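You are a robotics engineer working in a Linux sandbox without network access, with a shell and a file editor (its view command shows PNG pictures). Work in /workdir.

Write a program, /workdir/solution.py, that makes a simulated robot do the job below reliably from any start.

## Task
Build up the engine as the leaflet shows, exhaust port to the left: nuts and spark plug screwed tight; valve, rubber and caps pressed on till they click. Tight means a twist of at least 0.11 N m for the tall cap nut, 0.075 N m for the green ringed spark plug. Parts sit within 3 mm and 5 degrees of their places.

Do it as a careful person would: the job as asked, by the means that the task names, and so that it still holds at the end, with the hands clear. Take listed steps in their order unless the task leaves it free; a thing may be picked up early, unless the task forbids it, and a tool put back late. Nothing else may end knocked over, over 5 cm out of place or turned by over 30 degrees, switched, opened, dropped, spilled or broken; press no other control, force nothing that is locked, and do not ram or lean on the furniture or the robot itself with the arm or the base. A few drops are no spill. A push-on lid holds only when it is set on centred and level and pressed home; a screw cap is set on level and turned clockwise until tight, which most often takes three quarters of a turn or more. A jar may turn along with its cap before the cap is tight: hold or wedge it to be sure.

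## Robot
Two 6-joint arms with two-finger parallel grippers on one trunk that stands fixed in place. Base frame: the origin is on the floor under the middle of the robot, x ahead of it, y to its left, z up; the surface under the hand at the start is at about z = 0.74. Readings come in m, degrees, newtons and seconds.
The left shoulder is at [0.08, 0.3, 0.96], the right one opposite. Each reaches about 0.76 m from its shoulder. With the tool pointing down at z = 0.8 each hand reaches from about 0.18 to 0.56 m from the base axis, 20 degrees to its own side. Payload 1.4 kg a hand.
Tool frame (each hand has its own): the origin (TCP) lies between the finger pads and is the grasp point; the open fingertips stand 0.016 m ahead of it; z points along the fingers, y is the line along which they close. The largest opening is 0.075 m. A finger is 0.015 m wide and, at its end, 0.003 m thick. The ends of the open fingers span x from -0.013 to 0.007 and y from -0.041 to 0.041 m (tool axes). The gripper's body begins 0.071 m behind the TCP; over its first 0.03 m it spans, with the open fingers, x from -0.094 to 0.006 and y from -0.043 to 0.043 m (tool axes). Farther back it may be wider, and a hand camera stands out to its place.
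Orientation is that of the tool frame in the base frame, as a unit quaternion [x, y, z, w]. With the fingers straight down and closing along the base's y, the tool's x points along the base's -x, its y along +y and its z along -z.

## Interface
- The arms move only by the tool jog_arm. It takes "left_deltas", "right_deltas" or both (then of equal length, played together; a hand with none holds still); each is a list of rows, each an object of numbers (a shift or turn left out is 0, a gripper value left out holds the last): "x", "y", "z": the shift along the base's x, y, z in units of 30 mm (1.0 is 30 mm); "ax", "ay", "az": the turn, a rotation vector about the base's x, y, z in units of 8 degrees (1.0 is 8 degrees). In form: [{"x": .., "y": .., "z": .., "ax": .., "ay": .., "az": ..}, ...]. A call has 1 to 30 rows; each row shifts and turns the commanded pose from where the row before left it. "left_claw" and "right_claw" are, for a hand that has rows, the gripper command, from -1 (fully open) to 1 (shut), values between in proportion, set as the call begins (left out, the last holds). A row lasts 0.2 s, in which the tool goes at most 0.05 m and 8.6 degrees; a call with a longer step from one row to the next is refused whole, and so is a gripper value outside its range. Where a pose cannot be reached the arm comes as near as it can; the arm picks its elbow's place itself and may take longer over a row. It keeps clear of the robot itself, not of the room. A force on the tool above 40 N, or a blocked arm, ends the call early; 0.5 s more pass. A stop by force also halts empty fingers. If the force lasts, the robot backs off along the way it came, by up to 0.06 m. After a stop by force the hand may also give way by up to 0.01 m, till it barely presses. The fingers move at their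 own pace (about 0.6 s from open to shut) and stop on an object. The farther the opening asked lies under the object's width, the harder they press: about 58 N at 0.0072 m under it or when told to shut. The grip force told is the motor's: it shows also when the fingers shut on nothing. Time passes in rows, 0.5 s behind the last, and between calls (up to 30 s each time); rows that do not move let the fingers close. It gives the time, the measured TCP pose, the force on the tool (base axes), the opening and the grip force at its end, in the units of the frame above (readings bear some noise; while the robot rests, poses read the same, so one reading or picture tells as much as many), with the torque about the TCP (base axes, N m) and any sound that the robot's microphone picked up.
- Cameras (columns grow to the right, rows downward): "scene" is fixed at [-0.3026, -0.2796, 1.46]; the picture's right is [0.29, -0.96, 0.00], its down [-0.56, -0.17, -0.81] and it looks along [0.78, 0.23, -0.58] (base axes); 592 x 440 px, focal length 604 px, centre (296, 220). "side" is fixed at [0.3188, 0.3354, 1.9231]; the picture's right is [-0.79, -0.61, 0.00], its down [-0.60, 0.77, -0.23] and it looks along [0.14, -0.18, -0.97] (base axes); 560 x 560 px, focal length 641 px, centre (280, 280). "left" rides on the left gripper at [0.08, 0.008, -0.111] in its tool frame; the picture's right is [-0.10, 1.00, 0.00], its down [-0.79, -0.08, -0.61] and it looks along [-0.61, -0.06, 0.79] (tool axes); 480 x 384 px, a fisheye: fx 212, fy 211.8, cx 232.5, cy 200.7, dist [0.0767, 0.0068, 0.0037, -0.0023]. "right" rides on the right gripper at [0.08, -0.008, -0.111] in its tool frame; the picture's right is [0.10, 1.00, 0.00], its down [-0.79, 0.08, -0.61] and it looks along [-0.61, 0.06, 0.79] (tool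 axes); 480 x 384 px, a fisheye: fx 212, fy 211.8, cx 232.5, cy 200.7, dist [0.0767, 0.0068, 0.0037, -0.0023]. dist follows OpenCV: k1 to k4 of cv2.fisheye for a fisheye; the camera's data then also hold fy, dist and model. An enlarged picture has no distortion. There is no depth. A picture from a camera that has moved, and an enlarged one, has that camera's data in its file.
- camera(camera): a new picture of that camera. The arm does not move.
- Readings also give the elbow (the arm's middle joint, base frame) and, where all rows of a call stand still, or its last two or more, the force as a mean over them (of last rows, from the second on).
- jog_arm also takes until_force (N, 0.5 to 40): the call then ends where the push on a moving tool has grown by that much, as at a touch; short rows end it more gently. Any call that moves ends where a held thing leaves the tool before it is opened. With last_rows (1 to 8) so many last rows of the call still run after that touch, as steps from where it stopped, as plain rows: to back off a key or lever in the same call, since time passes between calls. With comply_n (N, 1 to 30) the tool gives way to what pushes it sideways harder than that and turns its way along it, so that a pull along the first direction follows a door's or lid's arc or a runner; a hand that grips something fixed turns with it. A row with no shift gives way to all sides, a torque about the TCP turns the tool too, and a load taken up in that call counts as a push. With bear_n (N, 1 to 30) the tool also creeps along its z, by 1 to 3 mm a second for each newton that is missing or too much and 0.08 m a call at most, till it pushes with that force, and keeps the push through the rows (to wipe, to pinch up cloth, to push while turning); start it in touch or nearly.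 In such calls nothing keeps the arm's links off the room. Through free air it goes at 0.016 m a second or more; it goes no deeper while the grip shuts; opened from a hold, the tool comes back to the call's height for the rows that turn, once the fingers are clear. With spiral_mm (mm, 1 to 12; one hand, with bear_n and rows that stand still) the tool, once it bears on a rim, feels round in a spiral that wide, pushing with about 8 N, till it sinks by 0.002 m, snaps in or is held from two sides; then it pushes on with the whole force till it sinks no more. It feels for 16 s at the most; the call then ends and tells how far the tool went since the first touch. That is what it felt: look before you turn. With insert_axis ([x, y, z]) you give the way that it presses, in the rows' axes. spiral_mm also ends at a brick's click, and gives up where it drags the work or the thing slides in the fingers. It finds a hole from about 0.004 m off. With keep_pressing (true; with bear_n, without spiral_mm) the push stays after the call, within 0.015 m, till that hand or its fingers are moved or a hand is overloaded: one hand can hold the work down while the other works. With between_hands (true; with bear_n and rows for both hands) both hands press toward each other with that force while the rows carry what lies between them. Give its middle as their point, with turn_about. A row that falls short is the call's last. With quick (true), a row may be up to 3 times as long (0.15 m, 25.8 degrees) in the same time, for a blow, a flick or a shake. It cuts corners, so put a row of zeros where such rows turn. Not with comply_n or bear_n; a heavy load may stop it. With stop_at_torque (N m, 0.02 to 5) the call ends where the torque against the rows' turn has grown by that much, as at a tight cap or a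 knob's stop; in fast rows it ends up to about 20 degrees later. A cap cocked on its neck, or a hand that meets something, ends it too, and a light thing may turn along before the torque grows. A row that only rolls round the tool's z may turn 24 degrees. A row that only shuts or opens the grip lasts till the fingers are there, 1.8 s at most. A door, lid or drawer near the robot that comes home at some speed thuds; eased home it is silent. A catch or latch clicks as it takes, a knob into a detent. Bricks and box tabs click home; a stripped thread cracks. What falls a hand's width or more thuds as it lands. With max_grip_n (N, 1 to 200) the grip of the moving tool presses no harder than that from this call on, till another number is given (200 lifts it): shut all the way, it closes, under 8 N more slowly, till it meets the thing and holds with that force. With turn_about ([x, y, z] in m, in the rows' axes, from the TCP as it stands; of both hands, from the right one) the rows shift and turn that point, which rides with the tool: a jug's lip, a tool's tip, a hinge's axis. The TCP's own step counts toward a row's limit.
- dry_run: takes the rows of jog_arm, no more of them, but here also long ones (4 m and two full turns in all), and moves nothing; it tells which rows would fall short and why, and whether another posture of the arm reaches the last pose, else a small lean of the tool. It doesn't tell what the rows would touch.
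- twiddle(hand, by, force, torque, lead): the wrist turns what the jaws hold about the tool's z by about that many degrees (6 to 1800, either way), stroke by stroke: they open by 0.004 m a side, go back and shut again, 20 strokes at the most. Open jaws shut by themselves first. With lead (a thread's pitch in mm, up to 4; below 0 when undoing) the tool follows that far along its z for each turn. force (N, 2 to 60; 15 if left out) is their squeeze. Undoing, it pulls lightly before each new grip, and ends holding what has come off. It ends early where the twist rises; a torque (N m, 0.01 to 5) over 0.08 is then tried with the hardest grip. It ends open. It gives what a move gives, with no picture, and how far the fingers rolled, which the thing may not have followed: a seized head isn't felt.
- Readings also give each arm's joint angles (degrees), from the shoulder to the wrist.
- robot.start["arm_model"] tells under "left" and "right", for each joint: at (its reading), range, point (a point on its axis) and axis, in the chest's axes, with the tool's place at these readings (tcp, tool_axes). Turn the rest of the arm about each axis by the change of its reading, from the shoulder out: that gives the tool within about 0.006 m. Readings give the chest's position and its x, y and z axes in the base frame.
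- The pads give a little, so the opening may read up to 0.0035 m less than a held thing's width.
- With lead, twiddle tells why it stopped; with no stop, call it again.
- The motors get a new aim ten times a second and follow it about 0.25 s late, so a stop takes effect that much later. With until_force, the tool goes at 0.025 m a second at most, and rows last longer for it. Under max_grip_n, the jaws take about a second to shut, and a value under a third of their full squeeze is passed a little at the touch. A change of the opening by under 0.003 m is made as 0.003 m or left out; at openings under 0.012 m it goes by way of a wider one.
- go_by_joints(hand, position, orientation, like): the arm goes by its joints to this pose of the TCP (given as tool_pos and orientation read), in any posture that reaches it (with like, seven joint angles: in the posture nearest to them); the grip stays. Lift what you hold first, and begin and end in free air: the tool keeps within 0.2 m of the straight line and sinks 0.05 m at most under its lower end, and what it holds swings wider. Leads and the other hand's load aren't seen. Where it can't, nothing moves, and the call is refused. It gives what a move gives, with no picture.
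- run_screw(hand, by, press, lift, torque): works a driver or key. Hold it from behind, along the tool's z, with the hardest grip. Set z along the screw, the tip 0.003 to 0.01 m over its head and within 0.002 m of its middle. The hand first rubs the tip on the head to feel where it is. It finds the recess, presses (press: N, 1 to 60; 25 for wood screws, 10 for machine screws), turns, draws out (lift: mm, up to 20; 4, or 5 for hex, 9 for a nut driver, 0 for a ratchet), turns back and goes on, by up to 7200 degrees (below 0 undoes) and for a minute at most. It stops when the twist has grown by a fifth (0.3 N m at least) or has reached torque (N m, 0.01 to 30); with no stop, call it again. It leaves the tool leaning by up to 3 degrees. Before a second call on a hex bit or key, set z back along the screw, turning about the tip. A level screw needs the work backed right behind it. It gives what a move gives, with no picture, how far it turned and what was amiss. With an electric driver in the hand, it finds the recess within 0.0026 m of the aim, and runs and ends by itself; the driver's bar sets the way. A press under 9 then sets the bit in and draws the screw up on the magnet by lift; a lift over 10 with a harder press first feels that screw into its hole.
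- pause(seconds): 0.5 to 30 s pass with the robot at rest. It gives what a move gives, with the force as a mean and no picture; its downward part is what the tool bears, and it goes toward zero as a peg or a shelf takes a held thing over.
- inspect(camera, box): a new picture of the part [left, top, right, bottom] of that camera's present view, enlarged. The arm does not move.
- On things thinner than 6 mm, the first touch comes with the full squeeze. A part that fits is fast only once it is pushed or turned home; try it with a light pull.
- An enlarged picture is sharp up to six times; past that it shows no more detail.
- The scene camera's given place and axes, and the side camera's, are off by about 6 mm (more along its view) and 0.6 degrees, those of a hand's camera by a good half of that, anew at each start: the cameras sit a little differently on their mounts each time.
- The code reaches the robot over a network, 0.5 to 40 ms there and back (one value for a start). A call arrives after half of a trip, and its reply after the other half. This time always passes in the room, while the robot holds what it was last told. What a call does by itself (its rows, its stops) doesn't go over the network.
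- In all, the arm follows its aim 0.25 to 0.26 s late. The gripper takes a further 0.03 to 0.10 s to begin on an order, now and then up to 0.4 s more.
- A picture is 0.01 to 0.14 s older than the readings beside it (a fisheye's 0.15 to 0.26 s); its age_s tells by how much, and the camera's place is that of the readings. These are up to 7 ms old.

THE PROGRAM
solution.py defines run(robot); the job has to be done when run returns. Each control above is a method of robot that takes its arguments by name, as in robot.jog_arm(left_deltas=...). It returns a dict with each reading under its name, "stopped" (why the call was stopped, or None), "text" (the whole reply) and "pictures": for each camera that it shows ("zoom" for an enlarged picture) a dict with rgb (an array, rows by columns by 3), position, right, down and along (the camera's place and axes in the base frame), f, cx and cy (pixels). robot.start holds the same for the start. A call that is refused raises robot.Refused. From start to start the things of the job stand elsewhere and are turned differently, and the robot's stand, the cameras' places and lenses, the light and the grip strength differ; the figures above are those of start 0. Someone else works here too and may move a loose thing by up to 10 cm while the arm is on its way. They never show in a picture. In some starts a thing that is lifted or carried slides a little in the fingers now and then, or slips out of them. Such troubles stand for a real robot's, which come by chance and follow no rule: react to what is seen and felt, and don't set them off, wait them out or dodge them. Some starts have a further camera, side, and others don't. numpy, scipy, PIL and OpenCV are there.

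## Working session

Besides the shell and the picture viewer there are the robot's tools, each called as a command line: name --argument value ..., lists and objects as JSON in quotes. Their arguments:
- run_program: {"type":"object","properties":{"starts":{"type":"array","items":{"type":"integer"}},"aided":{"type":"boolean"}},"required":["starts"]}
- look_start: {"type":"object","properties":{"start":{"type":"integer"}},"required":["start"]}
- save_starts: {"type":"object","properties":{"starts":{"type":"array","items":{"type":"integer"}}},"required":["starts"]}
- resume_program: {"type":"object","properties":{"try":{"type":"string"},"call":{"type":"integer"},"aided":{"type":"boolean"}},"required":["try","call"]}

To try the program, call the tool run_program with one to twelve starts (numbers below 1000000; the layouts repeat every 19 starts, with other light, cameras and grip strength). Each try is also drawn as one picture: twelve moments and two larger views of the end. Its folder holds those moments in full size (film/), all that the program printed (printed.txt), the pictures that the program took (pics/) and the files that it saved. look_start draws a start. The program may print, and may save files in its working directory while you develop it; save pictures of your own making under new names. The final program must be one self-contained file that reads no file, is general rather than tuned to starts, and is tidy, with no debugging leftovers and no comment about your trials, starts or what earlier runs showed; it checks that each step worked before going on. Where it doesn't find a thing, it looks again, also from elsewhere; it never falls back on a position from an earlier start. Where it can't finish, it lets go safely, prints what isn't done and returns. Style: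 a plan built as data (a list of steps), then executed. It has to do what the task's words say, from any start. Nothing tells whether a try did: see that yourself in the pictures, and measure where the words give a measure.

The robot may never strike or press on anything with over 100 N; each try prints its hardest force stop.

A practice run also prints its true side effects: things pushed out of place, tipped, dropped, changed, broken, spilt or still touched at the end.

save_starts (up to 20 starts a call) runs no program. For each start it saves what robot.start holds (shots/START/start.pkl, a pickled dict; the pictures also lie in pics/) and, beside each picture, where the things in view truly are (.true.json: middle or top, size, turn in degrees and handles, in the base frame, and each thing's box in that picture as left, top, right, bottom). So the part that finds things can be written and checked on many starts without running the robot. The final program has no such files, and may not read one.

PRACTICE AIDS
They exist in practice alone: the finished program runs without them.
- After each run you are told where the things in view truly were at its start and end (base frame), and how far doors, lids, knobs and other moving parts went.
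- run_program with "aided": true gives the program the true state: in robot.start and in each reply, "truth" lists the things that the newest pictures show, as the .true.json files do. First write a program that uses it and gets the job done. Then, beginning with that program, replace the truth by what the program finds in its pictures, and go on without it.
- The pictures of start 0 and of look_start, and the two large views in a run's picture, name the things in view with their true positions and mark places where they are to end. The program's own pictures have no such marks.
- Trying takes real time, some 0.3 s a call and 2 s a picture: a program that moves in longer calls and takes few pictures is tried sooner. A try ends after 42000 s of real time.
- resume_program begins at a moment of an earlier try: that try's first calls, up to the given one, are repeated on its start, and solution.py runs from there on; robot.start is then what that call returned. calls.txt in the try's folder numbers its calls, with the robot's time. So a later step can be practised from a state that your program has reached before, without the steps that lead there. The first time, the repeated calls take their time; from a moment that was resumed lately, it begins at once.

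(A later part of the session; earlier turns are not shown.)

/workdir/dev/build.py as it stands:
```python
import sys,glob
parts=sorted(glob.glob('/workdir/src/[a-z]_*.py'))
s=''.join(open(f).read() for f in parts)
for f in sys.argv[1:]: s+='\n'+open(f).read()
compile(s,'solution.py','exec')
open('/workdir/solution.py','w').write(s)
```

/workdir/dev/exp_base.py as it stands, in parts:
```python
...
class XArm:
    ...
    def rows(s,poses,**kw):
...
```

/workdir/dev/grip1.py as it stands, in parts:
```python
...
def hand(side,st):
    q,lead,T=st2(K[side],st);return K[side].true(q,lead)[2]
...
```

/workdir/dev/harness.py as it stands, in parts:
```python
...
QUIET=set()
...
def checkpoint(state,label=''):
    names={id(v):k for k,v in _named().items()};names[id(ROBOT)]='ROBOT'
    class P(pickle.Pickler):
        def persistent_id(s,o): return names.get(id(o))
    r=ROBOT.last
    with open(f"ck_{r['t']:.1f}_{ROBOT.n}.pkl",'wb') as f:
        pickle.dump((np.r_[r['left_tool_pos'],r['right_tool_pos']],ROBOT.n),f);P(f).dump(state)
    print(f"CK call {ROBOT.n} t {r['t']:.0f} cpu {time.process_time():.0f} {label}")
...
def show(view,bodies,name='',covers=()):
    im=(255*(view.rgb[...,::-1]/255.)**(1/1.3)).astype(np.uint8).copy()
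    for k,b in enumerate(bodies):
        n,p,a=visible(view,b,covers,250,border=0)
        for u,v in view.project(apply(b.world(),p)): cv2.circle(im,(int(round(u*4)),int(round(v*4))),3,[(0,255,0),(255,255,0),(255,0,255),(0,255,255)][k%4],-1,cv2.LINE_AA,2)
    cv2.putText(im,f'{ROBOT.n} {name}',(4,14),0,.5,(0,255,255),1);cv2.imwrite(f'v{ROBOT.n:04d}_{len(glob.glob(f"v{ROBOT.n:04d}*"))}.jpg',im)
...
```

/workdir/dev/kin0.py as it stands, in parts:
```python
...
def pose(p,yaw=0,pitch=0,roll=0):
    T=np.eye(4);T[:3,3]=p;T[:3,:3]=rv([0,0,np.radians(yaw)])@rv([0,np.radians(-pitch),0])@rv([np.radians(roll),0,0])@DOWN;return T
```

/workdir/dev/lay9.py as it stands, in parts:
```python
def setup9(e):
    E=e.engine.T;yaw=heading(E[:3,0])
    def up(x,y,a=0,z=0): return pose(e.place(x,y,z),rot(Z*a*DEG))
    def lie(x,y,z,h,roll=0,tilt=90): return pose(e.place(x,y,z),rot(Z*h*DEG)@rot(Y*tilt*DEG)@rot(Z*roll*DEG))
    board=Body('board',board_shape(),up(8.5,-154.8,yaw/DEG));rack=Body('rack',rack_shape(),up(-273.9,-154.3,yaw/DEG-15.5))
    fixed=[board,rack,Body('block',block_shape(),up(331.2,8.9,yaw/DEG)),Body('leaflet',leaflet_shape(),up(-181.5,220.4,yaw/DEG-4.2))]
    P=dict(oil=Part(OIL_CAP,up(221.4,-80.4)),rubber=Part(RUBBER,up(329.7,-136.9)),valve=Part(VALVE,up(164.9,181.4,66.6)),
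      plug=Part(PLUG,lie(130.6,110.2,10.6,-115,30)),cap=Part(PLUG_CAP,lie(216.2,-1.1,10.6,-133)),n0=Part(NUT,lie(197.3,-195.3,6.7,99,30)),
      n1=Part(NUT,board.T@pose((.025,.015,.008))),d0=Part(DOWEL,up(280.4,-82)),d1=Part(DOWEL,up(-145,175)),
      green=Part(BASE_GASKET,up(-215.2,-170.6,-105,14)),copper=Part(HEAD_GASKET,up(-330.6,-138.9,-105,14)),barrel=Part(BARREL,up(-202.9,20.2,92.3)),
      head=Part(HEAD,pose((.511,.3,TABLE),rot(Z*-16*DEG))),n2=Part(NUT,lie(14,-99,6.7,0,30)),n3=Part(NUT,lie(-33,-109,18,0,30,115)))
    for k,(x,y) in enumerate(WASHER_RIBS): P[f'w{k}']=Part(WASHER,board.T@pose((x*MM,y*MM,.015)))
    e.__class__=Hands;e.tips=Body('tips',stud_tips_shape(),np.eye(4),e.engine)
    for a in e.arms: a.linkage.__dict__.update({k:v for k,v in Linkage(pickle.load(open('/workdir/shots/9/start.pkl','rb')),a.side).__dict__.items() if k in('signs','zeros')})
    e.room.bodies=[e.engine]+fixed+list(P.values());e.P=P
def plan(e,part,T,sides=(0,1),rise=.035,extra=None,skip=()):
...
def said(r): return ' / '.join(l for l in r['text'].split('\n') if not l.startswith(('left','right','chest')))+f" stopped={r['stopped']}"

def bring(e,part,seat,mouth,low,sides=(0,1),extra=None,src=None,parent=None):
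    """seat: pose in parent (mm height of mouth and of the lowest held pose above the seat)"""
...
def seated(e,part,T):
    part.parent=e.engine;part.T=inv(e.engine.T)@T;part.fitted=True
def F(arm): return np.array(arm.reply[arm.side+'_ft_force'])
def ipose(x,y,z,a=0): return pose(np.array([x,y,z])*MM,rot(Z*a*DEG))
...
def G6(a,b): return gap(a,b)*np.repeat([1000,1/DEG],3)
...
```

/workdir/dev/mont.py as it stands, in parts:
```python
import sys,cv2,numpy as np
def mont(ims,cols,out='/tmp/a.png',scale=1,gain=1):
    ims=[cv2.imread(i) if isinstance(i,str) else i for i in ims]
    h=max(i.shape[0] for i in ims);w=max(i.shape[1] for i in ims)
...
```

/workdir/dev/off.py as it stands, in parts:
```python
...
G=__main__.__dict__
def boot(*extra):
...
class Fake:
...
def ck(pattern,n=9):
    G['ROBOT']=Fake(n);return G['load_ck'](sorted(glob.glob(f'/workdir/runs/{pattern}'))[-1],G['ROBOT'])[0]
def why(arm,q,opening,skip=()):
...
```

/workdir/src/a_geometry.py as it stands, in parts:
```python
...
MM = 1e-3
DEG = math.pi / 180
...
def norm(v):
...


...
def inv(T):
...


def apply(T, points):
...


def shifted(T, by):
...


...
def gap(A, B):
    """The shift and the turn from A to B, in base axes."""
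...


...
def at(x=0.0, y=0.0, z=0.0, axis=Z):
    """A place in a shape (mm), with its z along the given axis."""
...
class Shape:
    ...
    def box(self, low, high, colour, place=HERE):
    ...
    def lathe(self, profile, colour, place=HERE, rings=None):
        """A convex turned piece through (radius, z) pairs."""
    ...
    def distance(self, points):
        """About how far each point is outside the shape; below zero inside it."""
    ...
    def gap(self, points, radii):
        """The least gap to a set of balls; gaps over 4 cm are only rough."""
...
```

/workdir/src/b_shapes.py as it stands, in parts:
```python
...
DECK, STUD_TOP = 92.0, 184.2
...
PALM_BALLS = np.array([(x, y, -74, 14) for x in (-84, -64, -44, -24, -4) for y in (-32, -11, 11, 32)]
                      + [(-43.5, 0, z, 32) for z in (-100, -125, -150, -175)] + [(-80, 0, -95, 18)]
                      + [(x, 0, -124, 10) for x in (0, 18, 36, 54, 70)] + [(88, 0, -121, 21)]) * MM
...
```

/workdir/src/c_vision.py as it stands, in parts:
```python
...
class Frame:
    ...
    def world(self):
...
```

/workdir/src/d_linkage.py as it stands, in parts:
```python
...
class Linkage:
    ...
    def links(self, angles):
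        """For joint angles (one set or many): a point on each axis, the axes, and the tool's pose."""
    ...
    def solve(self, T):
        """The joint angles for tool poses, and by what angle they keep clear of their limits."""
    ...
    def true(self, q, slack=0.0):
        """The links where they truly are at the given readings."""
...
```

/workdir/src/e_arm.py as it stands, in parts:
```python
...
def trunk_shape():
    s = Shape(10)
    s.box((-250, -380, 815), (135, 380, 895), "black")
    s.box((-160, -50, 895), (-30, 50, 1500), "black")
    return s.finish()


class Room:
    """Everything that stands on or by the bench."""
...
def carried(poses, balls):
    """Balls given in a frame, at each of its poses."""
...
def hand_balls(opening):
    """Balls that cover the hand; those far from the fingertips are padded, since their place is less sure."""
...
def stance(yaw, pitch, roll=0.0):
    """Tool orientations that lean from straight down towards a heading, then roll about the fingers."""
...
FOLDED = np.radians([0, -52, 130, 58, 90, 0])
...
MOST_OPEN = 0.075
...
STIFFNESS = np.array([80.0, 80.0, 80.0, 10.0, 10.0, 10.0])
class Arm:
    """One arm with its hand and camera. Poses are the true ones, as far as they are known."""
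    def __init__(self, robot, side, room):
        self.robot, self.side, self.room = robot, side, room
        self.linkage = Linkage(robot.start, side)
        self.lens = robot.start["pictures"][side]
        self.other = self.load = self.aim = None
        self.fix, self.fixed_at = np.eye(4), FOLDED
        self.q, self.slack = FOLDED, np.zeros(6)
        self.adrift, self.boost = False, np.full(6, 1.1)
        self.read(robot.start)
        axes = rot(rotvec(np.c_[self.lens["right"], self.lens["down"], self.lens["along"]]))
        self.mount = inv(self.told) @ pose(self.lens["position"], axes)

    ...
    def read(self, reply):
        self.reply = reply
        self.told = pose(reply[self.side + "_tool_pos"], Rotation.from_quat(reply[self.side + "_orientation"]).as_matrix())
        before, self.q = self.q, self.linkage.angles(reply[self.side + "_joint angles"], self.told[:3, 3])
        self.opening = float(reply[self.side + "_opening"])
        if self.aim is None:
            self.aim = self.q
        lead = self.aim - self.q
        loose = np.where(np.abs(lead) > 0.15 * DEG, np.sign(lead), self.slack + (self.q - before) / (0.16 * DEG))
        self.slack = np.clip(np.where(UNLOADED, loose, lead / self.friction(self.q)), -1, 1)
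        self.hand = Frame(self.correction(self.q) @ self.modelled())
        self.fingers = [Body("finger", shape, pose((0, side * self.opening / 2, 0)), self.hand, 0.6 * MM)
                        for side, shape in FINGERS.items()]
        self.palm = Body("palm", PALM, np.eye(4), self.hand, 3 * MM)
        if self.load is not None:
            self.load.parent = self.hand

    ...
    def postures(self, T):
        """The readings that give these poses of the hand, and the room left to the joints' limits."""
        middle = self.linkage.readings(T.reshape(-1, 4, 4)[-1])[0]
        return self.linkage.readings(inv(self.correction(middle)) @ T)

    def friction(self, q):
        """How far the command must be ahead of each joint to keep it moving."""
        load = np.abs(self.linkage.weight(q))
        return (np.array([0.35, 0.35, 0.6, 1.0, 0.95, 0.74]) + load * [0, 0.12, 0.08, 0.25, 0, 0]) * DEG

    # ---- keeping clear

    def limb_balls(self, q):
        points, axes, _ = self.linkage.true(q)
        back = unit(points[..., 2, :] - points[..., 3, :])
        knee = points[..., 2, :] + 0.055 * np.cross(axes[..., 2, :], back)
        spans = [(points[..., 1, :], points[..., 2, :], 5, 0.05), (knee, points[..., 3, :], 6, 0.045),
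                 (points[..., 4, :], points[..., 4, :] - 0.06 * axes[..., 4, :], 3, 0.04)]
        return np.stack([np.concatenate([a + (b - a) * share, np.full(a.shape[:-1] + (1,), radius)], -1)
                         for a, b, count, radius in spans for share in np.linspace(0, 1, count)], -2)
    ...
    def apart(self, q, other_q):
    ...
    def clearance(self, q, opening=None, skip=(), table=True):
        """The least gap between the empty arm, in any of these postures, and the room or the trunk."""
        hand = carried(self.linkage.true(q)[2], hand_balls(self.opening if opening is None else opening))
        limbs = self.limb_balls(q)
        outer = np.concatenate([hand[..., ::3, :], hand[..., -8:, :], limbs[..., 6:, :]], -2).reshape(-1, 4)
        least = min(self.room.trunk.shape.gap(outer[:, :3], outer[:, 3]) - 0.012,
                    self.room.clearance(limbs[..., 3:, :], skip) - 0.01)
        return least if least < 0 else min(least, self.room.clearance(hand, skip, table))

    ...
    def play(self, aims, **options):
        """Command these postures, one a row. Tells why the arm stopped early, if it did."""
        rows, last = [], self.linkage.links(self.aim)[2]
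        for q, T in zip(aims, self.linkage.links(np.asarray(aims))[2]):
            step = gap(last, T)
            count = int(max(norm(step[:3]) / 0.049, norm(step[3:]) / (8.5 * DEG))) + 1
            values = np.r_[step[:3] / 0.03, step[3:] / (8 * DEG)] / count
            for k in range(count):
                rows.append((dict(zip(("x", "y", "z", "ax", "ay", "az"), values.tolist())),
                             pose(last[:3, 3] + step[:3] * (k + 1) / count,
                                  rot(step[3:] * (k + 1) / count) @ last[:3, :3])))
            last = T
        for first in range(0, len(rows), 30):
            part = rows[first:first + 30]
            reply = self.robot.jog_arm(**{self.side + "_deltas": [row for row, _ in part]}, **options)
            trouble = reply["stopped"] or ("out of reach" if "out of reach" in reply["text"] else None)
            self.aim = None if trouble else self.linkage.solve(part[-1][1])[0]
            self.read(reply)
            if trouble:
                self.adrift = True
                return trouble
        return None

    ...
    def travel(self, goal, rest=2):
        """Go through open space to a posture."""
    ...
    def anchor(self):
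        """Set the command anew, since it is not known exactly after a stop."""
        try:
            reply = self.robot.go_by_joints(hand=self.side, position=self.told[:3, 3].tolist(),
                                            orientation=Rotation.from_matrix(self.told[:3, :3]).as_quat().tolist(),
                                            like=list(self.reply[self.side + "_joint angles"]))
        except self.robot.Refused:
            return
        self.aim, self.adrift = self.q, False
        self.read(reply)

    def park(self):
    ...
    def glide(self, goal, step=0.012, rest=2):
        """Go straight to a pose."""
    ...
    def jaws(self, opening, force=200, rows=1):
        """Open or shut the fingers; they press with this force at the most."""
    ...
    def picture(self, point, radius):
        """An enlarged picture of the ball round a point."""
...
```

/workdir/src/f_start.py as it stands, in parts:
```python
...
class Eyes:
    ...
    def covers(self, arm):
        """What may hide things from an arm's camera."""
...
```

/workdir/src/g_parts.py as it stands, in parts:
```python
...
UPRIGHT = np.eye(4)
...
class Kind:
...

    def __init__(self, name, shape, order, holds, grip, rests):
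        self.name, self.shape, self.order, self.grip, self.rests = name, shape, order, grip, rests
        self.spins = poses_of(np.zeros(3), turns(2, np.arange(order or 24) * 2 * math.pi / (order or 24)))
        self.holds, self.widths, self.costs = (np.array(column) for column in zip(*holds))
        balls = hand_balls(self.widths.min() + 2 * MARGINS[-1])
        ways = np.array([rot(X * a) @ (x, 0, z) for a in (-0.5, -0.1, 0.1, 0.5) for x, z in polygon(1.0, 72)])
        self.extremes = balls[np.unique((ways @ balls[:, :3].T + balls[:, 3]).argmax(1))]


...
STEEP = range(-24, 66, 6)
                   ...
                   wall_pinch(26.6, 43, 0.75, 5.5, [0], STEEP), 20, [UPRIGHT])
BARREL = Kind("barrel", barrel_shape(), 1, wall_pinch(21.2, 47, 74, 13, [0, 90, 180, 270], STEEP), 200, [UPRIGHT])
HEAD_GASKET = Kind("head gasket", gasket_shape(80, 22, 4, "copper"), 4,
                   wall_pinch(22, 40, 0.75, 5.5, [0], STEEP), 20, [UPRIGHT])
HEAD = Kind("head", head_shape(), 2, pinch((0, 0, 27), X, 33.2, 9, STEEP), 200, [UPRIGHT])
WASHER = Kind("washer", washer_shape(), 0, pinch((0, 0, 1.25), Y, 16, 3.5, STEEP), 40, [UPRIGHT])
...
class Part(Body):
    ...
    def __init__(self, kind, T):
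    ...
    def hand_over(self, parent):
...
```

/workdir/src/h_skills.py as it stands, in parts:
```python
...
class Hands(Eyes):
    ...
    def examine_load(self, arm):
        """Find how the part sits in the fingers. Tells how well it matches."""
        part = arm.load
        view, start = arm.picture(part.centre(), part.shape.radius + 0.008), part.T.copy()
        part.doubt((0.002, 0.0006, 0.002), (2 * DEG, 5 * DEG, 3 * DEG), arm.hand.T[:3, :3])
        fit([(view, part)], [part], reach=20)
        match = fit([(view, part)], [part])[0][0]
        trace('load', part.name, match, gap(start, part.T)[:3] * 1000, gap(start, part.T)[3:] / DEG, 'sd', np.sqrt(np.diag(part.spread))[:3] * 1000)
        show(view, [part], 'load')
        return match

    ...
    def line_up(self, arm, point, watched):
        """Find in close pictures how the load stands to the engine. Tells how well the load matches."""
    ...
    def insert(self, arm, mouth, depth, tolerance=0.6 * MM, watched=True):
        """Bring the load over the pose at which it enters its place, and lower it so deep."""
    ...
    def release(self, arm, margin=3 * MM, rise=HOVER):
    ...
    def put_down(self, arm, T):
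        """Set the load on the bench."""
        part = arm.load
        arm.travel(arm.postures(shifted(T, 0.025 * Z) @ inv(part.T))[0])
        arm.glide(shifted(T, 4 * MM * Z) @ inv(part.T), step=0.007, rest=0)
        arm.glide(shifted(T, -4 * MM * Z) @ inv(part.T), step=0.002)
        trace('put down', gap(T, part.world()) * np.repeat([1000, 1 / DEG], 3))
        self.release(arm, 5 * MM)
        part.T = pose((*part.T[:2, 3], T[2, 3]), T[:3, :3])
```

View /tmp/a.png

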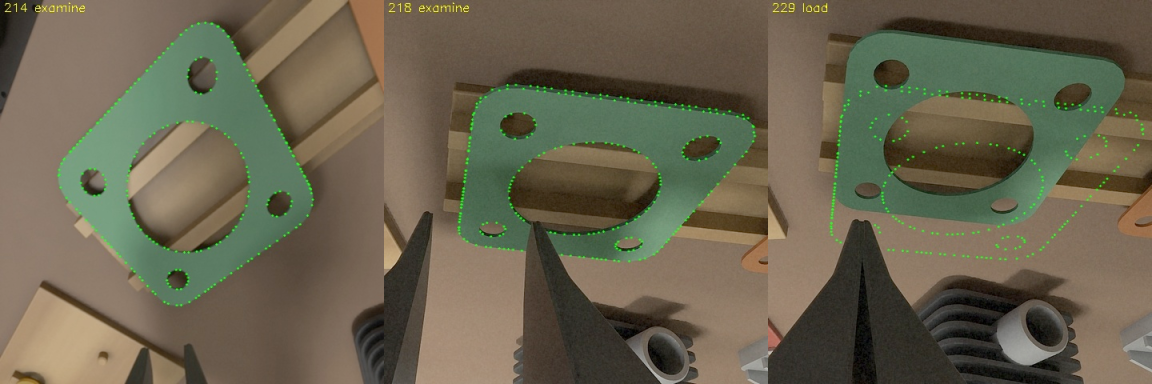

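```bash
cd /workdir/runs/030_start9; grep '^219 ' replies.txt; cd /workdir/dev; cat > t17.py <<'EOF'
from off import *
boot('lay9.py')
e=ck('030_start9/ck_*_231.pkl');a=e.arms[1]
T=pose([0.2964, 0.1036, 0.8219],Rotation.from_quat([0.112,0.972,-0.024,0.2]).as_matrix())
f=open('/workdir/runs/030_start9/moves.pkl','rb');R=[]
try:
    while 1: R.append(pickle.load(f))
except EOFError: pass
for r in R[-8:]: print(r[1],r[2][-1]/DEG,r[3]/DEG)
q=R[-6][3];print(a.linkage.links(q)[0],a.linkage.links(q)[2]); print(e.arms[0].q/DEG,e.arms[0].linkage.links(e.arms[0].q)[0])
EOF
python3 t17.py; grep -h "would meet" /workdir/runs/*/replies.txt /workdir/runs/*/printed.txt | cut -c1-330 | sort | uniq | head -5
```

```text
219 jog_arm {'right_deltas': 1} stopped=None | t: 247.8 / right hand out of reach, approached as far as the arm can: row 1 (row 1: the arm would meet the robot's body; short by 0.02 m and 3.0 degrees) / right joints allow a turn about the tool's z of: [40.0, 0.0]
left [ -5. -52. 130.  58.  90.   0.] [ -6.44 -52.39 129.97  57.96  88.63  -1.21]
right [ 62.13  47.23  77.46  48.52 112.97  74.37] [ 62.97  48.12  77.11  48.9  113.11  74.8 ]
right [ 62.18  48.66  78.19  46.03 112.72  74.32] [ 62.88  48.12  77.16  47.86 113.11  74.81]
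right [ 62.22  50.71  79.36  42.83 112.72  74.36] [ 62.87  48.12  77.18  47.68 113.11  74.8 ]
right [ 63.01  45.34  73.94  53.82 112.95  74.61] [ 62.84  46.64  74.64  52.61 113.12  74.7 ]
right [ 25.08  25.49  73.98  54.57 101.03  20.88] [ 24.49  25.67  74.41  54.33 100.8   20.9 ]
left [-25.73  15.42 106.46  -1.86 132.7   18.01] [-26.25  16.13 106.43  -1.75 132.09  18.01]
right [ 25.07  28.43  71.38  57.45 101.15  22.73] [ 25.19  28.5   72.12  57.32 101.    22.7 ]
[[ 0.06 -0.3   0.92]
 [ 0.07 -0.28  0.96]
 [ 0.16 -0.11  1.14]
 [ 0.27  0.1   1.04]
 [ 0.27  0.11  0.97]
 [ 0.27  0.11  0.97]] [[-0.89  0.23  0.4   0.3 ]
 [ 0.21  0.97 -0.08  0.11]
 [-0.41  0.01 -0.91  0.8 ]
 [ 0.    0.    0.    1.  ]]
[ -6.44 -52.39 129.97  57.96  88.63  -1.21] [[ 0.06  0.3   0.92]
 [ 0.08  0.3   0.96]
 [-0.13  0.32  1.12]
 [ 0.1   0.3   1.23]
 [ 0.15  0.29  1.18]
 [ 0.15  0.29  1.18]]
219 jog_arm {'right_deltas': 1} stopped=None | t: 247.8 / right hand out of reach, approached as far as the arm can: row 1 (row 1: the arm would meet the robot's body; short by 0.02 m and 3.0 degrees) / right joints allow a turn about the tool's z of: [40.0, 0.0]
220 jog_arm {'right_deltas': 7} stopped=None | t: 248.6 / right hand out of reach, approached as far as the arm can: row 1 (row 1: the arm would meet the robot's body; short by 0.027 m and 3.0 degrees) / right joints allow a turn about the tool's z of: [40.0, 0.0]
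221 jog_arm {'right_deltas': 3} stopped=None | t: 249.3 / right hand out of reach, approached as far as the arm can: row 1 (row 1: the arm would meet the robot's body; short by 0.048 m and 3.0 degrees) / right joints allow a turn about the tool's z of: [40.0, 0.0]
222 jog_arm {'right_deltas': 4} stopped=None | t: 250.1 / right hand out of reach, approached as far as the arm can: row 1 (row 1: the arm would meet the robot's body; short by 0.025 m and 1.0 degrees) / right joints allow a turn about the tool's z of: [40.0, 0.0]
223 jog_arm {'right_deltas': 4} stopped=None | t: 250.8 / right hand out of reach, approached as far as the arm can: row 1 (row 1: the arm would meet the robot's body; short by 0.027 m and 2.0 degrees) / right joints allow a turn about the tool's z of: [40.0, 0.0]
```

```bash
cd /workdir/dev; cat > exp14.py <<'EOF'
def script(robot,e):
    room=Room();arms=[Arm(robot,s,room) for s in('left','right')];arms[0].other,arms[1].other=arms[::-1]
    a,b=arms;b.glide(pose(b.hand.T[:3,3]+[-.01,0,.13],stance(0.,8*DEG)),step=.03);b.park()
    a.glide(pose(a.hand.T[:3,3]+[-.01,0,.13],stance(0.,8*DEG)),step=.03);a.jaws(.04)
    rng=np.random.default_rng(1);out=[]
    while len(out)<420:
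        q=rng.uniform([-95,-40,40,-84,20,-114],[30,100,170,84,160,114])*DEG
        T=a.linkage.links(q)[2]
        if T[2,3]<.74 or T[2,2]>.1 or T[2,3]>1.1 or T[0,3]<.12 or norm(a.linkage.solve(T)[0]-q)>1e-3: continue
        B=carried(T,hand_balls(.04))
        if B[:,2].min()<.74: continue
        L=a.limb_balls(q)[6:]
        g=min(room.trunk.shape.gap(B[:,:3],B[:,3]),room.trunk.shape.gap(L[:,:3],L[:,3]))
        if g<-.01 or (g>.038 and rng.random()>.06) or a.apart(q,b.q)<0: continue
        last=a.linkage.links(a.aim)[2];rows=[]
        for P in a.linkage.links(np.linspace(a.aim,q,7)[1:])[2]:
            s=gap(last,P);last=P;rows.append(dict(zip(("x","y","z","ax","ay","az"),np.r_[s[:3]/.03,s[3:]/(8*DEG)].tolist())))
        try: t=robot.dry_run(left_deltas=rows)['text']
        except robot.Refused as x: t='REF '+str(x)
        out.append((q,g,t))
    pickle.dump(out,open('probe.pkl','wb'))
EOF
python3 build.py harness.py exp14.py
```

```text
(no output)
```

run_program --starts '[9]'

```text
start 9: the program ran to its end; ended at 25 s after 424 calls; force stops 0; side effects: none; picture: runs/031_start9/film.png
truly, at the start (base frame, m): base gasket middle [0.32, 0.125, 0.755], turned -105.0 degrees; copper head gasket middle [0.351, 0.241, 0.755], turned -105.0 degrees; finned barrel middle [0.511, 0.103, 0.777], turned 93.0 degrees; cylinder head middle [0.511, 0.3, 0.756], turned -16.0 degrees; hollow dowel middle [0.662, 0.052, 0.748], turned -68.0 degrees; hollow dowel middle [0.408, -0.37, 0.748], turned -119.0 degrees; thick washer middle [0.308, -0.025, 0.756], turned -90.0 degrees; thick washer middle [0.308, -0.075, 0.756], turned -90.0 degrees; thick washer middle [0.308, -0.125, 0.756], turned -90.0 degrees; thick washer middle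 [0.308, -0.175, 0.756], turned -90.0 degrees; tall cap nut middle [0.392, -0.057, 0.752], turned 65.0 degrees; tall cap nut middle [0.405, -0.104, 0.747], turned -170.0 degrees; tall cap nut middle [0.35, -0.125, 0.761], turned -90.0 degrees; tall cap nut middle [0.293, -0.274, 0.747], turned -171.0 degrees; green ringed spark plug middle [0.586, -0.253, 0.75], turned -114.0 degrees; plug cap middle [0.474, -0.322, 0.75], turned -133.0 degrees
truly, at the end (base frame, m): base gasket middle [0.32, 0.125, 0.755], turned -105.0 degrees; copper head gasket middle [0.351, 0.241, 0.755], turned -105.0 degrees; finned barrel middle [0.511, 0.103, 0.777], turned 93.0 degrees; cylinder head middle [0.511, 0.3, 0.756], turned -16.0 degrees; hollow dowel middle [0.662, 0.052, 0.748], turned -68.0 degrees; hollow dowel middle [0.408, -0.37, 0.748], turned -119.0 degrees; thick washer middle [0.308, -0.025, 0.756], turned -90.0 degrees; thick washer middle [0.308, -0.075, 0.756], turned -90.0 degrees; thick washer middle [0.308, -0.125, 0.756], turned -90.0 degrees; thick washer middle [0.308, -0.175, 0.756], turned -90.0 degrees; tall cap nut middle [0.392, -0.057, 0.752], turned 65.0 degrees; tall cap nut middle [0.405, -0.104, 0.747], turned -170.0 degrees; tall cap nut middle [0.35, -0.125, 0.761], turned -90.0 degrees; tall cap nut middle [0.293, -0.274, 0.747], turned -171.0 degrees; green ringed spark plug middle [0.586, -0.253, 0.75], turned -114.0 degrees; plug cap middle [0.474, -0.322, 0.75], turned -133.0 degrees
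```

```bash
cd /workdir/runs; cd $(ls | tail -1); cat log.txt; python3 -c "
import pickle,re,collections
o=pickle.load(open('probe.pkl','rb'))
c=collections.Counter(re.sub(r'[-0-9.]+','#',t)[:230] for q,g,t in o)
for k,v in c.most_common(8): print(v,k)"
```

```text
326 every row is in reach
46 left hand would fall short: row # (row #: the arm would meet the robot's body; short by # m and # degrees; no clear posture reaches the last pose from here; it does with the tool turned by [#, #, #] degrees about the base axes)
37 left hand would fall short: row # (row #: the arm would meet the robot's body; short by # m and # degrees; no clear posture reaches the last pose from here)
4 left hand would fall short: row #, # (row #: the arm would meet the robot's body; short by # m and # degrees; no clear posture reaches the last pose from here; it does with the tool turned by [#, #, #] degrees about the base axes)
4 left hand would fall short: row #, # (row #: the arm would meet the robot's body; short by # m and # degrees; no clear posture reaches the last pose from here)
1 left hand would fall short: row # (row #: the arm would meet the other arm; short by # m and # degrees; another posture of the arm reaches the last pose)
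1 left hand would fall short: row # (row #: the arm would meet the other arm; short by # m and # degrees; no clear posture reaches the last pose from here)
1 left hand would fall short: row # (row #: the arm would meet the other arm; short by # m and # degrees; no clear posture reaches the last pose from here; it does with the tool turned by [#, #, #] degrees about the base axes)
```

```bash
cd /workdir/dev; cat > t18.py <<'EOF'
from off import *
boot()
import re
r=Fake(9);room=Room();a,b=[Arm(r,s,room) for s in('left','right')];a.other=b;b.other=a
o=pickle.load(open('/workdir/runs/031_start9/probe.pkl','rb'))
rows=[]
for q,g,t in o:
    bad='body' in t and re.search(r'row[ 0-9,]*6',t) is not None
    m=re.search(r'short by ([0-9.]+)',t)
    T=a.linkage.links(q)[2];B=carried(T,hand_balls(.04));L=a.limb_balls(q)[6:];A=np.vstack([B,L])
    d=room.trunk.shape.distance(A[:,:3])-A[:,3];k=d.argmin()
    who='limb' if k>=len(B) else 'cam' if k==len(B)-1 else 'stalk' if k>=len(B)-6 else 'palm' if k>=len(B)-len(PALM_BALLS) else 'fing'
    rows.append((bad,g*1000,who,A[k,:3]*1000,float(m[1]) if m else 0))
    if 'other arm' in t: print('other',a.apart(q,FOLDED+[-5*DEG,0,0,0,0,0]),t[:100])
for w in ('cam','stalk','palm','fing','limb'):
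    print(w,'bad',np.sort([round(x[1]) for x in rows if x[2]==w and x[0]])[-22:],'\n    ok',np.sort([round(x[1]) for x in rows if x[2]==w and not x[0]])[:22])
for x in sorted(rows,key=lambda x:-x[1]):
    if x[0] and x[1]>14: print(x[2],round(x[1]),x[3].round(),x[4])
EOF
python3 t18.py
```

```text
other 0.0026233206741322346 left hand would fall short: row 6 (row 6: the arm would meet the other arm; short by 0.115 m and 14.
other 0.006388498407834425 left hand would fall short: row 6 (row 6: the arm would meet the other arm; short by 0.074 m and 8.0
other 0.002857836244443579 left hand would fall short: row 6 (row 6: the arm would meet the other arm; short by 0.008 m and 1.0
cam bad [-7 -6 -4 -3 -3 -1  0  1  7  8  9 17 20 22 23 29 36] 
    ok [-10  -7  -7  -7  -6  -5  -5  -4  -3  -3  -3  -2   1   2   3   4   5   7   7   7   8   9]
stalk bad [17] 
    ok [21 34 54]
palm bad [-8 -7 -7 -5 -4 -4 -3 -3 -1 -1 -1  0  0  4  5  6  7  8 11 14 17 19] 
    ok [-7 -4 -2  1  1  3  4  5  8  9 12 12 13 15 15 15 16 16 16 17 17 17]
fing bad [ 6  7  9  9  9 10 11 12 13 13 15 17 21 21 21 24 26 31 33 35 36 40] 
    ok [-9 -9 -7 -7 -5 -4 -4 -3 -3 -2 -1 -1  0  0  1  2  2  3  5  7  7  8]
limb bad [-9 -5  1  2 12] 
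    ok [-8 -5 -4  0  1  7  8 10 12 12 12 13 15 16 17 18 18 19 19 20 21 22]
fing 40 [177. 413. 943.] 0.015
fing 36 [144. 415. 930.] 0.031
cam 36 [122. 334. 956.] 0.018
fing 35 [160. 256. 941.] 0.014
fing 33 [171. 269. 940.] 0.017
fing 31 [166. 409. 815.] 0.01
cam 29 [125. 266. 949.] 0.024
fing 26 [ 79. 222. 931.] 0.025
fing 24 [ 168. -248.  826.] 0.01
cam 23 [ 97. 233. 943.] 0.018
cam 22 [111. 294. 942.] 0.004
fing 21 [166. 120. 882.] 0.009
fing 21 [157. 230. 794.] 0.011
fing 21 [126. 261. 927.] 0.011
cam 20 [180. 256. 928.] 0.005
palm 19 [170. 326. 912.] 0.031
stalk 17 [161. 312. 794.] 0.057
fing 17 [152. 250. 834.] 0.015
cam 17 [ 45. 245. 937.] 0.003
palm 17 [ 168. -183.  838.] 0.015
fing 15 [160. 287. 859.] 0.012
```

```bash
cd /workdir/dev; cat > t19.py <<'EOF'
from off import *
boot()
import re
from scipy.optimize import minimize
r=Fake(9);room=Room();a,b=[Arm(r,s,room) for s in('left','right')];a.other=b;b.other=a
o=pickle.load(open('/workdir/runs/031_start9/probe.pkl','rb'))
A=[];bad=[];short=[]
for q,g,t in o:
    if 'other arm' in t: continue
    bad.append('body' in t and re.search(r'row[ 0-9,]*6',t) is not None)
    T=a.linkage.links(q)[2];B=carried(T,hand_balls(.04));A.append(np.vstack([B[:-len(PALM_BALLS):4],B[-len(PALM_BALLS):],a.limb_balls(q)[6:]]))
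A=np.array(A)*1000;bad=np.array(bad);A[...,1]=abs(A[...,1])
def g(p):
    x,y,z,r=np.moveaxis(A,-1,0)
    d=np.stack([x-p[0],y-p[1],z-p[2],p[3]-z],-1);box=np.linalg.norm(np.maximum(d,0),axis=-1)+np.minimum(d.max(-1),0)
    d=np.stack([np.hypot(x-p[4],y-300)-p[5],z-p[6],850-z],-1);cyl=np.linalg.norm(np.maximum(d,0),axis=-1)+np.minimum(d.max(-1),0)
    out=np.minimum(box,cyl)-r;n=A.shape[1]-8
    out[:,n-6:n]+=p[8]
    return out.min(1)-p[7]
f=lambda p:np.logaddexp(0,np.where(bad,1,-1)*g(p)/3).sum()
best=min((minimize(f,np.array([135,380,895,815,60,55,990,15,0])+np.random.default_rng(k).normal(0,8,9),method='Powell',options=dict(maxfev=1500)) for k in range(3)),key=lambda r:r.fun)
print(best.x.round(),best.fun);G_=g(best.x);print(np.sort(G_[bad])[-25:].round(),np.sort(G_[~bad])[:25].round())
EOF
python3 t19.py
```

```text
[ 155.  426.  854.  785.   55.   55. 1010.    5.   11.] 26.420560057834646
[-8. -7. -7. -7. -6. -5. -5. -5. -4. -4. -4. -3. -3. -2. -2. -1. -1. -0.  1.  1.  1.  1.  2.  3.  5.] [-6. -4. -2. -1. -1. -1.  0.  1.  1.  1.  2.  3.  4.  5.  5.  5.  5.  6.  6.  6.  6.  7.  7.  7.  7.]
```

```bash
cd /workdir/runs/030_start9; sed -n '1,21p' replies.txt | cut -c1-140 | grep -v inspect; cd /workdir/dev; cat > t17.py <<'EOF'
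from off import *
boot('lay9.py')
f=open('/workdir/runs/030_start9/moves.pkl','rb');R=[]
try:
    while 1: R.append(pickle.load(f))
except EOFError: pass
for r in R[:12]: print(r[1],r[6],(r[2][-1]/DEG).round(),(r[3]-r[2][-1])/DEG,r[7])
EOF
python3 t17.py
```

```text
134 jog_arm {'right_deltas': 12} stopped=None | t: 146.6 / right joints allow a turn about the tool's z of: [150.0, -150.0]
135 jog_arm {'left_deltas': 11} stopped=None | t: 149.4 / left joints allow a turn about the tool's z of: [200.0, -40.0]
137 jog_arm {'left_deltas': 1, 'left_claw': -0.1211149813379937, 'max_grip_n': 200} stopped=None | t: 150.7 / left joints allow a turn about
138 jog_arm {'left_deltas': 11} stopped=None | t: 153.4 / left joints allow a turn about the tool's z of: [150.0, -90.0]
140 jog_arm {'left_deltas': 1} stopped=None | t: 154.3 / left joints allow a turn about the tool's z of: [150.0, -90.0]
141 jog_arm {'left_deltas': 5} stopped=None | t: 155.8 / left joints allow a turn about the tool's z of: [150.0, -90.0]
142 jog_arm {'left_deltas': 3} stopped=None | t: 157.0 / left joints allow a turn about the tool's z of: [150.0, -90.0]
143 jog_arm {'left_deltas': 3} stopped=None | t: 158.1 / left joints allow a turn about the tool's z of: [150.0, -90.0]
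144 jog_arm {'left_deltas': 3} stopped=None | t: 159.3 / left joints allow a turn about the tool's z of: [150.0, -80.0]
145 jog_arm {'left_deltas': 7, 'left_claw': 1.0, 'max_grip_n': 200} stopped=None | t: 161.4 / left joints allow a turn about the tool's z of
146 jog_arm {'left_deltas': 8} stopped=None | t: 163.6 / left joints allow a turn about the tool's z of: [150.0, -80.0]
148 jog_arm {'left_deltas': 19} stopped=None | t: 168.0 / left joints allow a turn about the tool's z of: [10.0, -220.0]
149 jog_arm {'left_deltas': 3} stopped=None | t: 169.2 / left joints allow a turn about the tool's z of: [10.0, -220.0]
150 jog_arm {'left_deltas': 12} stopped=None | t: 172.1 / left joints allow a turn about the tool's z of: [10.0, -220.0]
151 jog_arm {'left_deltas': 2} stopped=None | t: 173.1 / left joints allow a turn about the tool's z of: [10.0, -220.0]
152 jog_arm {'left_deltas': 4, 'left_claw': 0.007999999999999896, 'max_grip_n': 200} stopped=None | t: 174.6 / left joints allow a turn abou
153 jog_arm {'left_deltas': 8} stopped=None | t: 176.8 / left joints allow a turn about the tool's z of: [10.0, -220.0]
right None [ -5. -52. 130.  58.  90.   0.] [-0.44  0.01 -0.11  0.38 -0.86 -1.31] [ 0.5   0.9   4.2   0.01 -0.16  0.13]
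left None [-23.  28.  99.  27.  74. -75.] [ 0.09  0.19  0.52 -0.45 -0.34 -0.19] [-7.2   2.9  -1.5  -0.11 -0.12 -0.09]
left None [-26.  51.  60.  55.  81. -30.] [-0.13  0.39  0.02 -0.01  0.15  0.18] [-10.9    5.8   -1.3   -0.03  -0.13   0.1 ]
left None [-26.  52.  62.  52.  82. -30.] [ 0.05  0.65 -0.09  0.99 -0.07 -0.01] [ 0.7  -1.1   1.5   0.12  0.09  0.08]
left None [-26.  53.  64.  48.  82. -30.] [ 0.03  0.58  0.06  0.31  0.04 -0.02] [ 0.3  -0.9   2.6   0.09  0.12  0.06]
left barrel [-26.  51.  59.  55.  81. -31.] [-0.04  1.68  1.08  0.04  0.58 -0.06] [-1.    0.2  -9.6  -0.17 -0.06 -0.01]
left barrel [-18.  46.  71.  68. 108. 100.] [ 0.44  1.09  0.62  0.31 -2.11 -0.55] [ 9.8  -2.1  -4.7   0.28 -0.08  0.1 ]
left barrel [-18.  48.  73.  64. 108. 100.] [ 0.01 -0.24 -1.01  3.38 -1.5  -0.34] [ 6.2  -0.6  10.5   0.21  0.18  0.05]
left barrel [-18.  48.  74.  62. 108. 100.] [ 0.06 -0.86 -1.67  4.64 -1.42 -0.35] [ 5.4  -0.4  13.1   0.2   0.18 -0.04]
left None [-18.  45.  67.  74. 106.  99.] [ 0.07  0.15  0.2  -0.31  0.12  0.2 ] [ 0.   -0.4  -3.1  -0.03 -0.1   0.01]
left None [-27.  59.  57.  43.  95. 105.] [-0.27  0.94 -0.51  0.48 -0.01  0.05] [-8.4   5.5   1.6  -0.04  0.16  0.04]
left None [-28.  73.  42.  25.  63. -30.] [ 0.11  1.35 -0.65 -0.07  0.33  0.68] [ 0.9   0.4   1.5   0.05  0.18 -0.07]
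```

```bash
cd /workdir/runs/030_start9; ls film; cd /workdir/dev; cat > t17.py <<'EOF'
from off import *
boot('lay9.py')
e=ck('030_start9/ck_*_154.pkl');a=e.arms[0]
f=open('/workdir/runs/030_start9/moves.pkl','rb');R=[]
try:
    while 1: R.append(pickle.load(f))
except EOFError: pass
for r in R[6:9]:
  for q in (r[2][-1],r[3]): print(a.linkage.true(q)[2][:3,3]*1000,a.linkage.true(q)[2][:3,2],why(a,q,.028,[e.P['barrel']]))
print(e.P['barrel'].T)
EOF
python3 t17.py; cd ../runs/030_start9;  python3 ../../dev/mont.py 2 0.8 v0147_0.jpg v0154_0.jpg
```

```text
00_144s.png
01_153s.png
02_164s.png
03_173s.png
04_186s.png
05_198s.png
06_221s.png
07_235s.png
08_248s.png
09_263s.png
10_278s.png
11_290s.png
[479.96 146.15 841.48] [-0.15 -0.26 -0.95] []
[476.14 157.79 830.76] [-0.17 -0.22 -0.96] []
[479.95 146.15 820.47] [-0.15 -0.26 -0.95] []
[473.38 153.23 826.76] [-0.17 -0.23 -0.96] []
[479.95 146.15 812.47] [-0.15 -0.26 -0.95] []
[473.4  153.41 826.25] [-0.17 -0.23 -0.96] []
[[ 0.87  0.49  0.    0.5 ]
 [-0.49  0.87  0.    0.13]
 [ 0.   -0.    1.    0.74]
 [ 0.    0.    0.    1.  ]]
```

View /tmp/a.png

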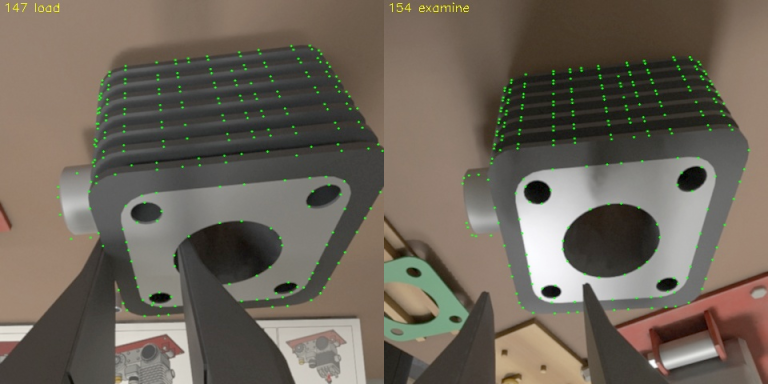

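```bash
cd /workdir && python3 - <<'EOF'
s=open('src/e_arm.py').read()
s=s.replace("""    s.box((-250, -380, 815), (135, 380, 895), "black")
""","""    s.box((-250, -431, 780), (160, 431, 860), "black")
    s.box((-250, -380, 815), (120, 380, 895), "black")
    for side in (1, -1):
        s.lathe([(60, 850), (60, 1015)], "black", at(55, side * 300))
""")
s=s.replace("self.room.trunk.shape.gap(outer[:, :3], outer[:, 3]) - 0.012,","self.room.trunk.shape.gap(outer[:, :3], outer[:, 3]) - 0.005,")
s=s.replace("outer = np.concatenate([hand[..., ::3, :], hand[..., -8:, :], limbs[..., 6:, :]], -2).reshape(-1, 4)","outer = np.concatenate([hand[..., ::3, :], hand[..., -len(PALM_BALLS):, :], limbs[..., 6:, :]], -2).reshape(-1, 4)")
s=s.replace("self.other = self.load = self.aim = None","self.other = self.load = self.command = None")
s=s.replace("""        if self.aim is None:
            self.aim = self.q
        lead = self.aim - self.q
""","""        if self.command is None:
            self.command = self.q
        self.aim = self.command - self.burden(self.q)
        lead = self.aim - self.q
""")
s=s.replace("""    # ---- keeping clear
""","""    def burden(self, q):
        \"\"\"How far the command must be ahead of each joint to carry the load.\"\"\"
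        if self.load is None:
            return 0.0
        points, axes, T = self.linkage.links(q)
        centre = (T @ np.r_[apply(self.load.T, self.load.shape.middle), 1])[..., None, :3]
        return self.load.kind.weight * np.cross(axes, centre - points)[..., 2] / STIFFNESS

    # ---- keeping clear
""")
s=s.replace("""        rows, last = [], self.linkage.links(self.aim)[2]
        for q, T in zip(aims, self.linkage.links(np.asarray(aims))[2]):
""","""        rows, last, aims = [], self.linkage.links(self.command)[2], np.asarray(aims)
        for T in self.linkage.links(aims + self.burden(aims))[2]:
""")
s=s.replace("self.aim = None if trouble else self.linkage.solve(part[-1][1])[0]","self.command = None if trouble else self.linkage.solve(part[-1][1])[0]")
s=s.replace("self.aim, self.adrift = self.q, False","self.command, self.adrift = self.q, False")
open('src/e_arm.py','w').write(s)
s=open('src/g_parts.py').read()
s=s.replace("""    def __init__(self, name, shape, order, holds, grip, rests):
        self.name, self.shape, self.order, self.grip, self.rests = name, shape, order, grip, rests
""","""    def __init__(self, name, shape, order, holds, grip, rests, weight=0.0):
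        self.name, self.shape, self.order, self.grip, self.rests, self.weight = name, shape, order, grip, rests, weight
""")
s=s.replace("STEEP), 200, [UPRIGHT])\nHEAD_G","STEEP), 200, [UPRIGHT], 3.7)\nHEAD_G").replace("33.2, 9, STEEP), 200, [UPRIGHT])","33.2, 9, STEEP), 200, [UPRIGHT], 3.0)")
open('src/g_parts.py','w').write(s)
s=open('src/h_skills.py').read()
s=s.replace("""        part = arm.load
        arm.play([arm.q] * 2)
        arm.jaws(min(arm.opening + 2 * margin + 1.5 * MM, MOST_OPEN), rows=4)
        part.hand_over(None)
        arm.load = None
""","""        arm.load.hand_over(None)
        arm.load = None
        arm.play([arm.q] * 2)
        arm.jaws(min(arm.opening + 2 * margin + 1.5 * MM, MOST_OPEN), rows=4)
""")
s=s.replace("""        arm.travel(arm.postures(shifted(T, 0.025 * Z) @ inv(part.T))[0])
""","""        arm.travel(arm.postures(shifted(T, 0.025 * Z) @ inv(part.T))[0], rest=3)
        self.examine_load(arm)
""")
open('src/h_skills.py','w').write(s)
s=open('dev/lay9.py').read()
s=s.replace("""    for a in e.arms:
        if not hasattr(a,'slack')""","""    e.room.trunk.shape=trunk_shape()
    for a in e.arms:
        if not hasattr(a,'command'): a.command=a.aim
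        if not hasattr(a,'slack')""")
open('dev/lay9.py','w').write(s)
s=open('dev/off.py').read()
s=s.replace("G['ROBOT']=Fake(n);return G['load_ck'](sorted(glob.glob(f'/workdir/runs/{pattern}'))[-1],G['ROBOT'])[0]","G['ROBOT']=Fake(n);e=G['load_ck'](sorted(glob.glob(f'/workdir/runs/{pattern}'))[-1],G['ROBOT'])[0];G.get('upgrade',id)(e);return e")
open('dev/off.py','w').write(s)
EOF
cat > dev/exp13.py <<'EOF'
def script(robot,e):
    P=e.P;QUIET.update(['step','settle'])
    part=P['green'];arm,at_=bring(e,part,ipose(0,0,92),STUD_TOP-92,60)
    checkpoint(e,'green held')
    if e.examine_load(arm)<.6: return
    tool=e.insert(arm,lambda:at_(STUD_TOP-92),7*MM)
    checkpoint(e,'green on')
EOF
cd dev; python3 build.py harness.py lay9.py exp13.py
```

```text
(no output)
```

resume_program --try "030_start9" --call 211

```text
start 9: the program ran to its end; ended at 280 s after 42 calls; force stops 0; side effects: base gasket is still touched; picture: runs/032_start9/film.png
truly, at the start (base frame, m): base gasket middle [0.32, 0.125, 0.755], turned -105.0 degrees; copper head gasket middle [0.351, 0.241, 0.755], turned -105.0 degrees; finned barrel middle [0.511, 0.103, 0.777], turned 93.0 degrees; cylinder head middle [0.511, 0.3, 0.756], turned -16.0 degrees; hollow dowel middle [0.662, 0.052, 0.748], turned -68.0 degrees; hollow dowel middle [0.408, -0.37, 0.748], turned -119.0 degrees; thick washer middle [0.308, -0.025, 0.756], turned -90.0 degrees; thick washer middle [0.308, -0.075, 0.756], turned -90.0 degrees; thick washer middle [0.308, -0.125, 0.756], turned -90.0 degrees; thick washer middle [0.308, -0.175, 0.756], turned -90.0 degrees; tall cap nut middle [0.392, -0.057, 0.752], turned 65.0 degrees; tall cap nut middle [0.405, -0.104, 0.747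], turned -170.0 degrees; tall cap nut middle [0.35, -0.125, 0.761], turned -90.0 degrees; tall cap nut middle [0.293, -0.274, 0.747], turned -171.0 degrees; green ringed spark plug middle [0.586, -0.253, 0.75], turned -114.0 degrees; plug cap middle [0.474, -0.322, 0.75], turned -133.0 degrees
truly, at the end (base frame, m): base gasket middle [0.489, -0.09, 0.916], turned -90.0 degrees; copper head gasket middle [0.351, 0.241, 0.755], turned -105.0 degrees; finned barrel middle [0.489, 0.144, 0.777], turned -29.0 degrees; cylinder head middle [0.511, 0.3, 0.756], turned -16.0 degrees; hollow dowel middle [0.461, -0.061, 0.835], turned -118.0 degrees; thick washer middle [0.308, -0.025, 0.756], turned -90.0 degrees; thick washer middle [0.308, -0.075, 0.756], turned -90.0 degrees; thick washer middle [0.308, -0.125, 0.756], turned -90.0 degrees; thick washer middle [0.308, -0.175, 0.756], turned -90.0 degrees; tall cap nut middle [0.392, -0.057, 0.752], turned 65.0 degrees; tall cap nut middle [0.405, -0.104, 0.747], turned -170.0 degrees; tall cap nut middle [0.35, -0.125, 0.761], turned -90.0 degrees; tall cap nut middle [0.293, -0.274, 0.747], turned -171.0 degrees; green ringed spark plug middle [0.586, -0.253, 0.75], turned -114.0 degrees; plug cap middle [0.474, -0.322, 0.75], turned -133.0 degrees; reed valve middle [0.671, -0.254, 0.762], turned 67.0 degrees
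line up [0.98 0.94 0.93 0.85 0.93 0.97] [-0.2  -0.24  0.23] part [0.   0.01 0.01] sd [0.06 0.09 0.11]
lowered [-0.64  0.24 -8.72  0.1   0.26  0.05]
CK call 253 t 280 cpu 3 green on
```

```bash
cd /workdir/runs; cd $(ls | tail -1); cat log.txt | grep -v '^line up'; grep -c "out of reach" replies.txt
```

```text
resumed /workdir/runs/030_start9/ck_232.3_211.pkl 232.3 [ 0.2  0.2  0.8 -0.1 -0.1 -0.1]
examine base gasket 0.99 [-0.88 -1.15  0.67] [-0.03  0.04 -1.2 ]
plan base gasket cost 1.21 cpu 0.1 [('right', 'lean 12', 31, [-0.0, 0.0, 0.15], 1.0)]
examine base gasket 0.99 [-0.52  2.67  0.03] [0.24 0.12 0.18]
grip 15.80 17.30
load base gasket 1.00 [-1.53  0.28 -0.37] [0.02 0.13 0.67] sd [0.21 0.42 0.49]
CK call 230 t 267 cpu 1 green held
load base gasket 0.99 [-0.08  0.06  0.11] [-0.03 -0.02 -0.  ] sd [0.21 0.42 0.49]
watched True
load base gasket 0.99 [-0.04 -0.01  0.08] [0.02 0.   0.02] sd [0.21 0.42 0.49]
off [ 2.45 -0.19] height 3.72 [-1.31  0.44 -0.6 ]
off [0.11 1.07] height 0.89 [-1.11  0.39  0.26]
off [ 0.95 -2.08] height 3.61 [-1.26  0.78 -0.06]
off [ 0.49 -1.3 ] height 3.52 [-0.99  0.93 -0.03]
off [-0.12 -0.39] height 3.49 [-0.63  1.09 -0.01]
lowered [-0.64  0.24 -8.72  0.1   0.26  0.05]
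CK call 253 t 280 cpu 3 green on
0
```

```bash
cd /workdir; cat > dev/exp13.py <<'EOF'
def script(robot,e):
    P=e.P;QUIET.update(['step','settle'])
    arm=e.arms[1];part=arm.load;at_=lambda h:shifted(e.engine.T@e.S,h*MM*Z)
    print(arm.glide(at_(50)@inv(part.T),step=.006),G6(at_(0),part.world()),F(arm))
    e.line_up(arm,at_(50)[:3,3],True);print(G6(at_(0),part.world()))
    e.release(arm,margin=1.5*MM,rise=.07);print(said(arm.reply))
    for a in e.arms:
        part.T=at_(0);v=a.picture(part.centre(),.07);show(v,[part],'end',e.covers(a))
    seated(e,part,at_(0));checkpoint(e,'green')
    part=P['barrel'];arm,at_=bring(e,part,ipose(0,0,83.5),STUD_TOP-83.5-10,0)
    checkpoint(e,'barrel held')
    tool=e.insert(arm,lambda:at_(STUD_TOP-83.5-10),7*MM)
    checkpoint(e,'barrel on')
EOF
cd dev; python3 build.py harness.py lay9.py exp13.py
```

```text
(no output)
```

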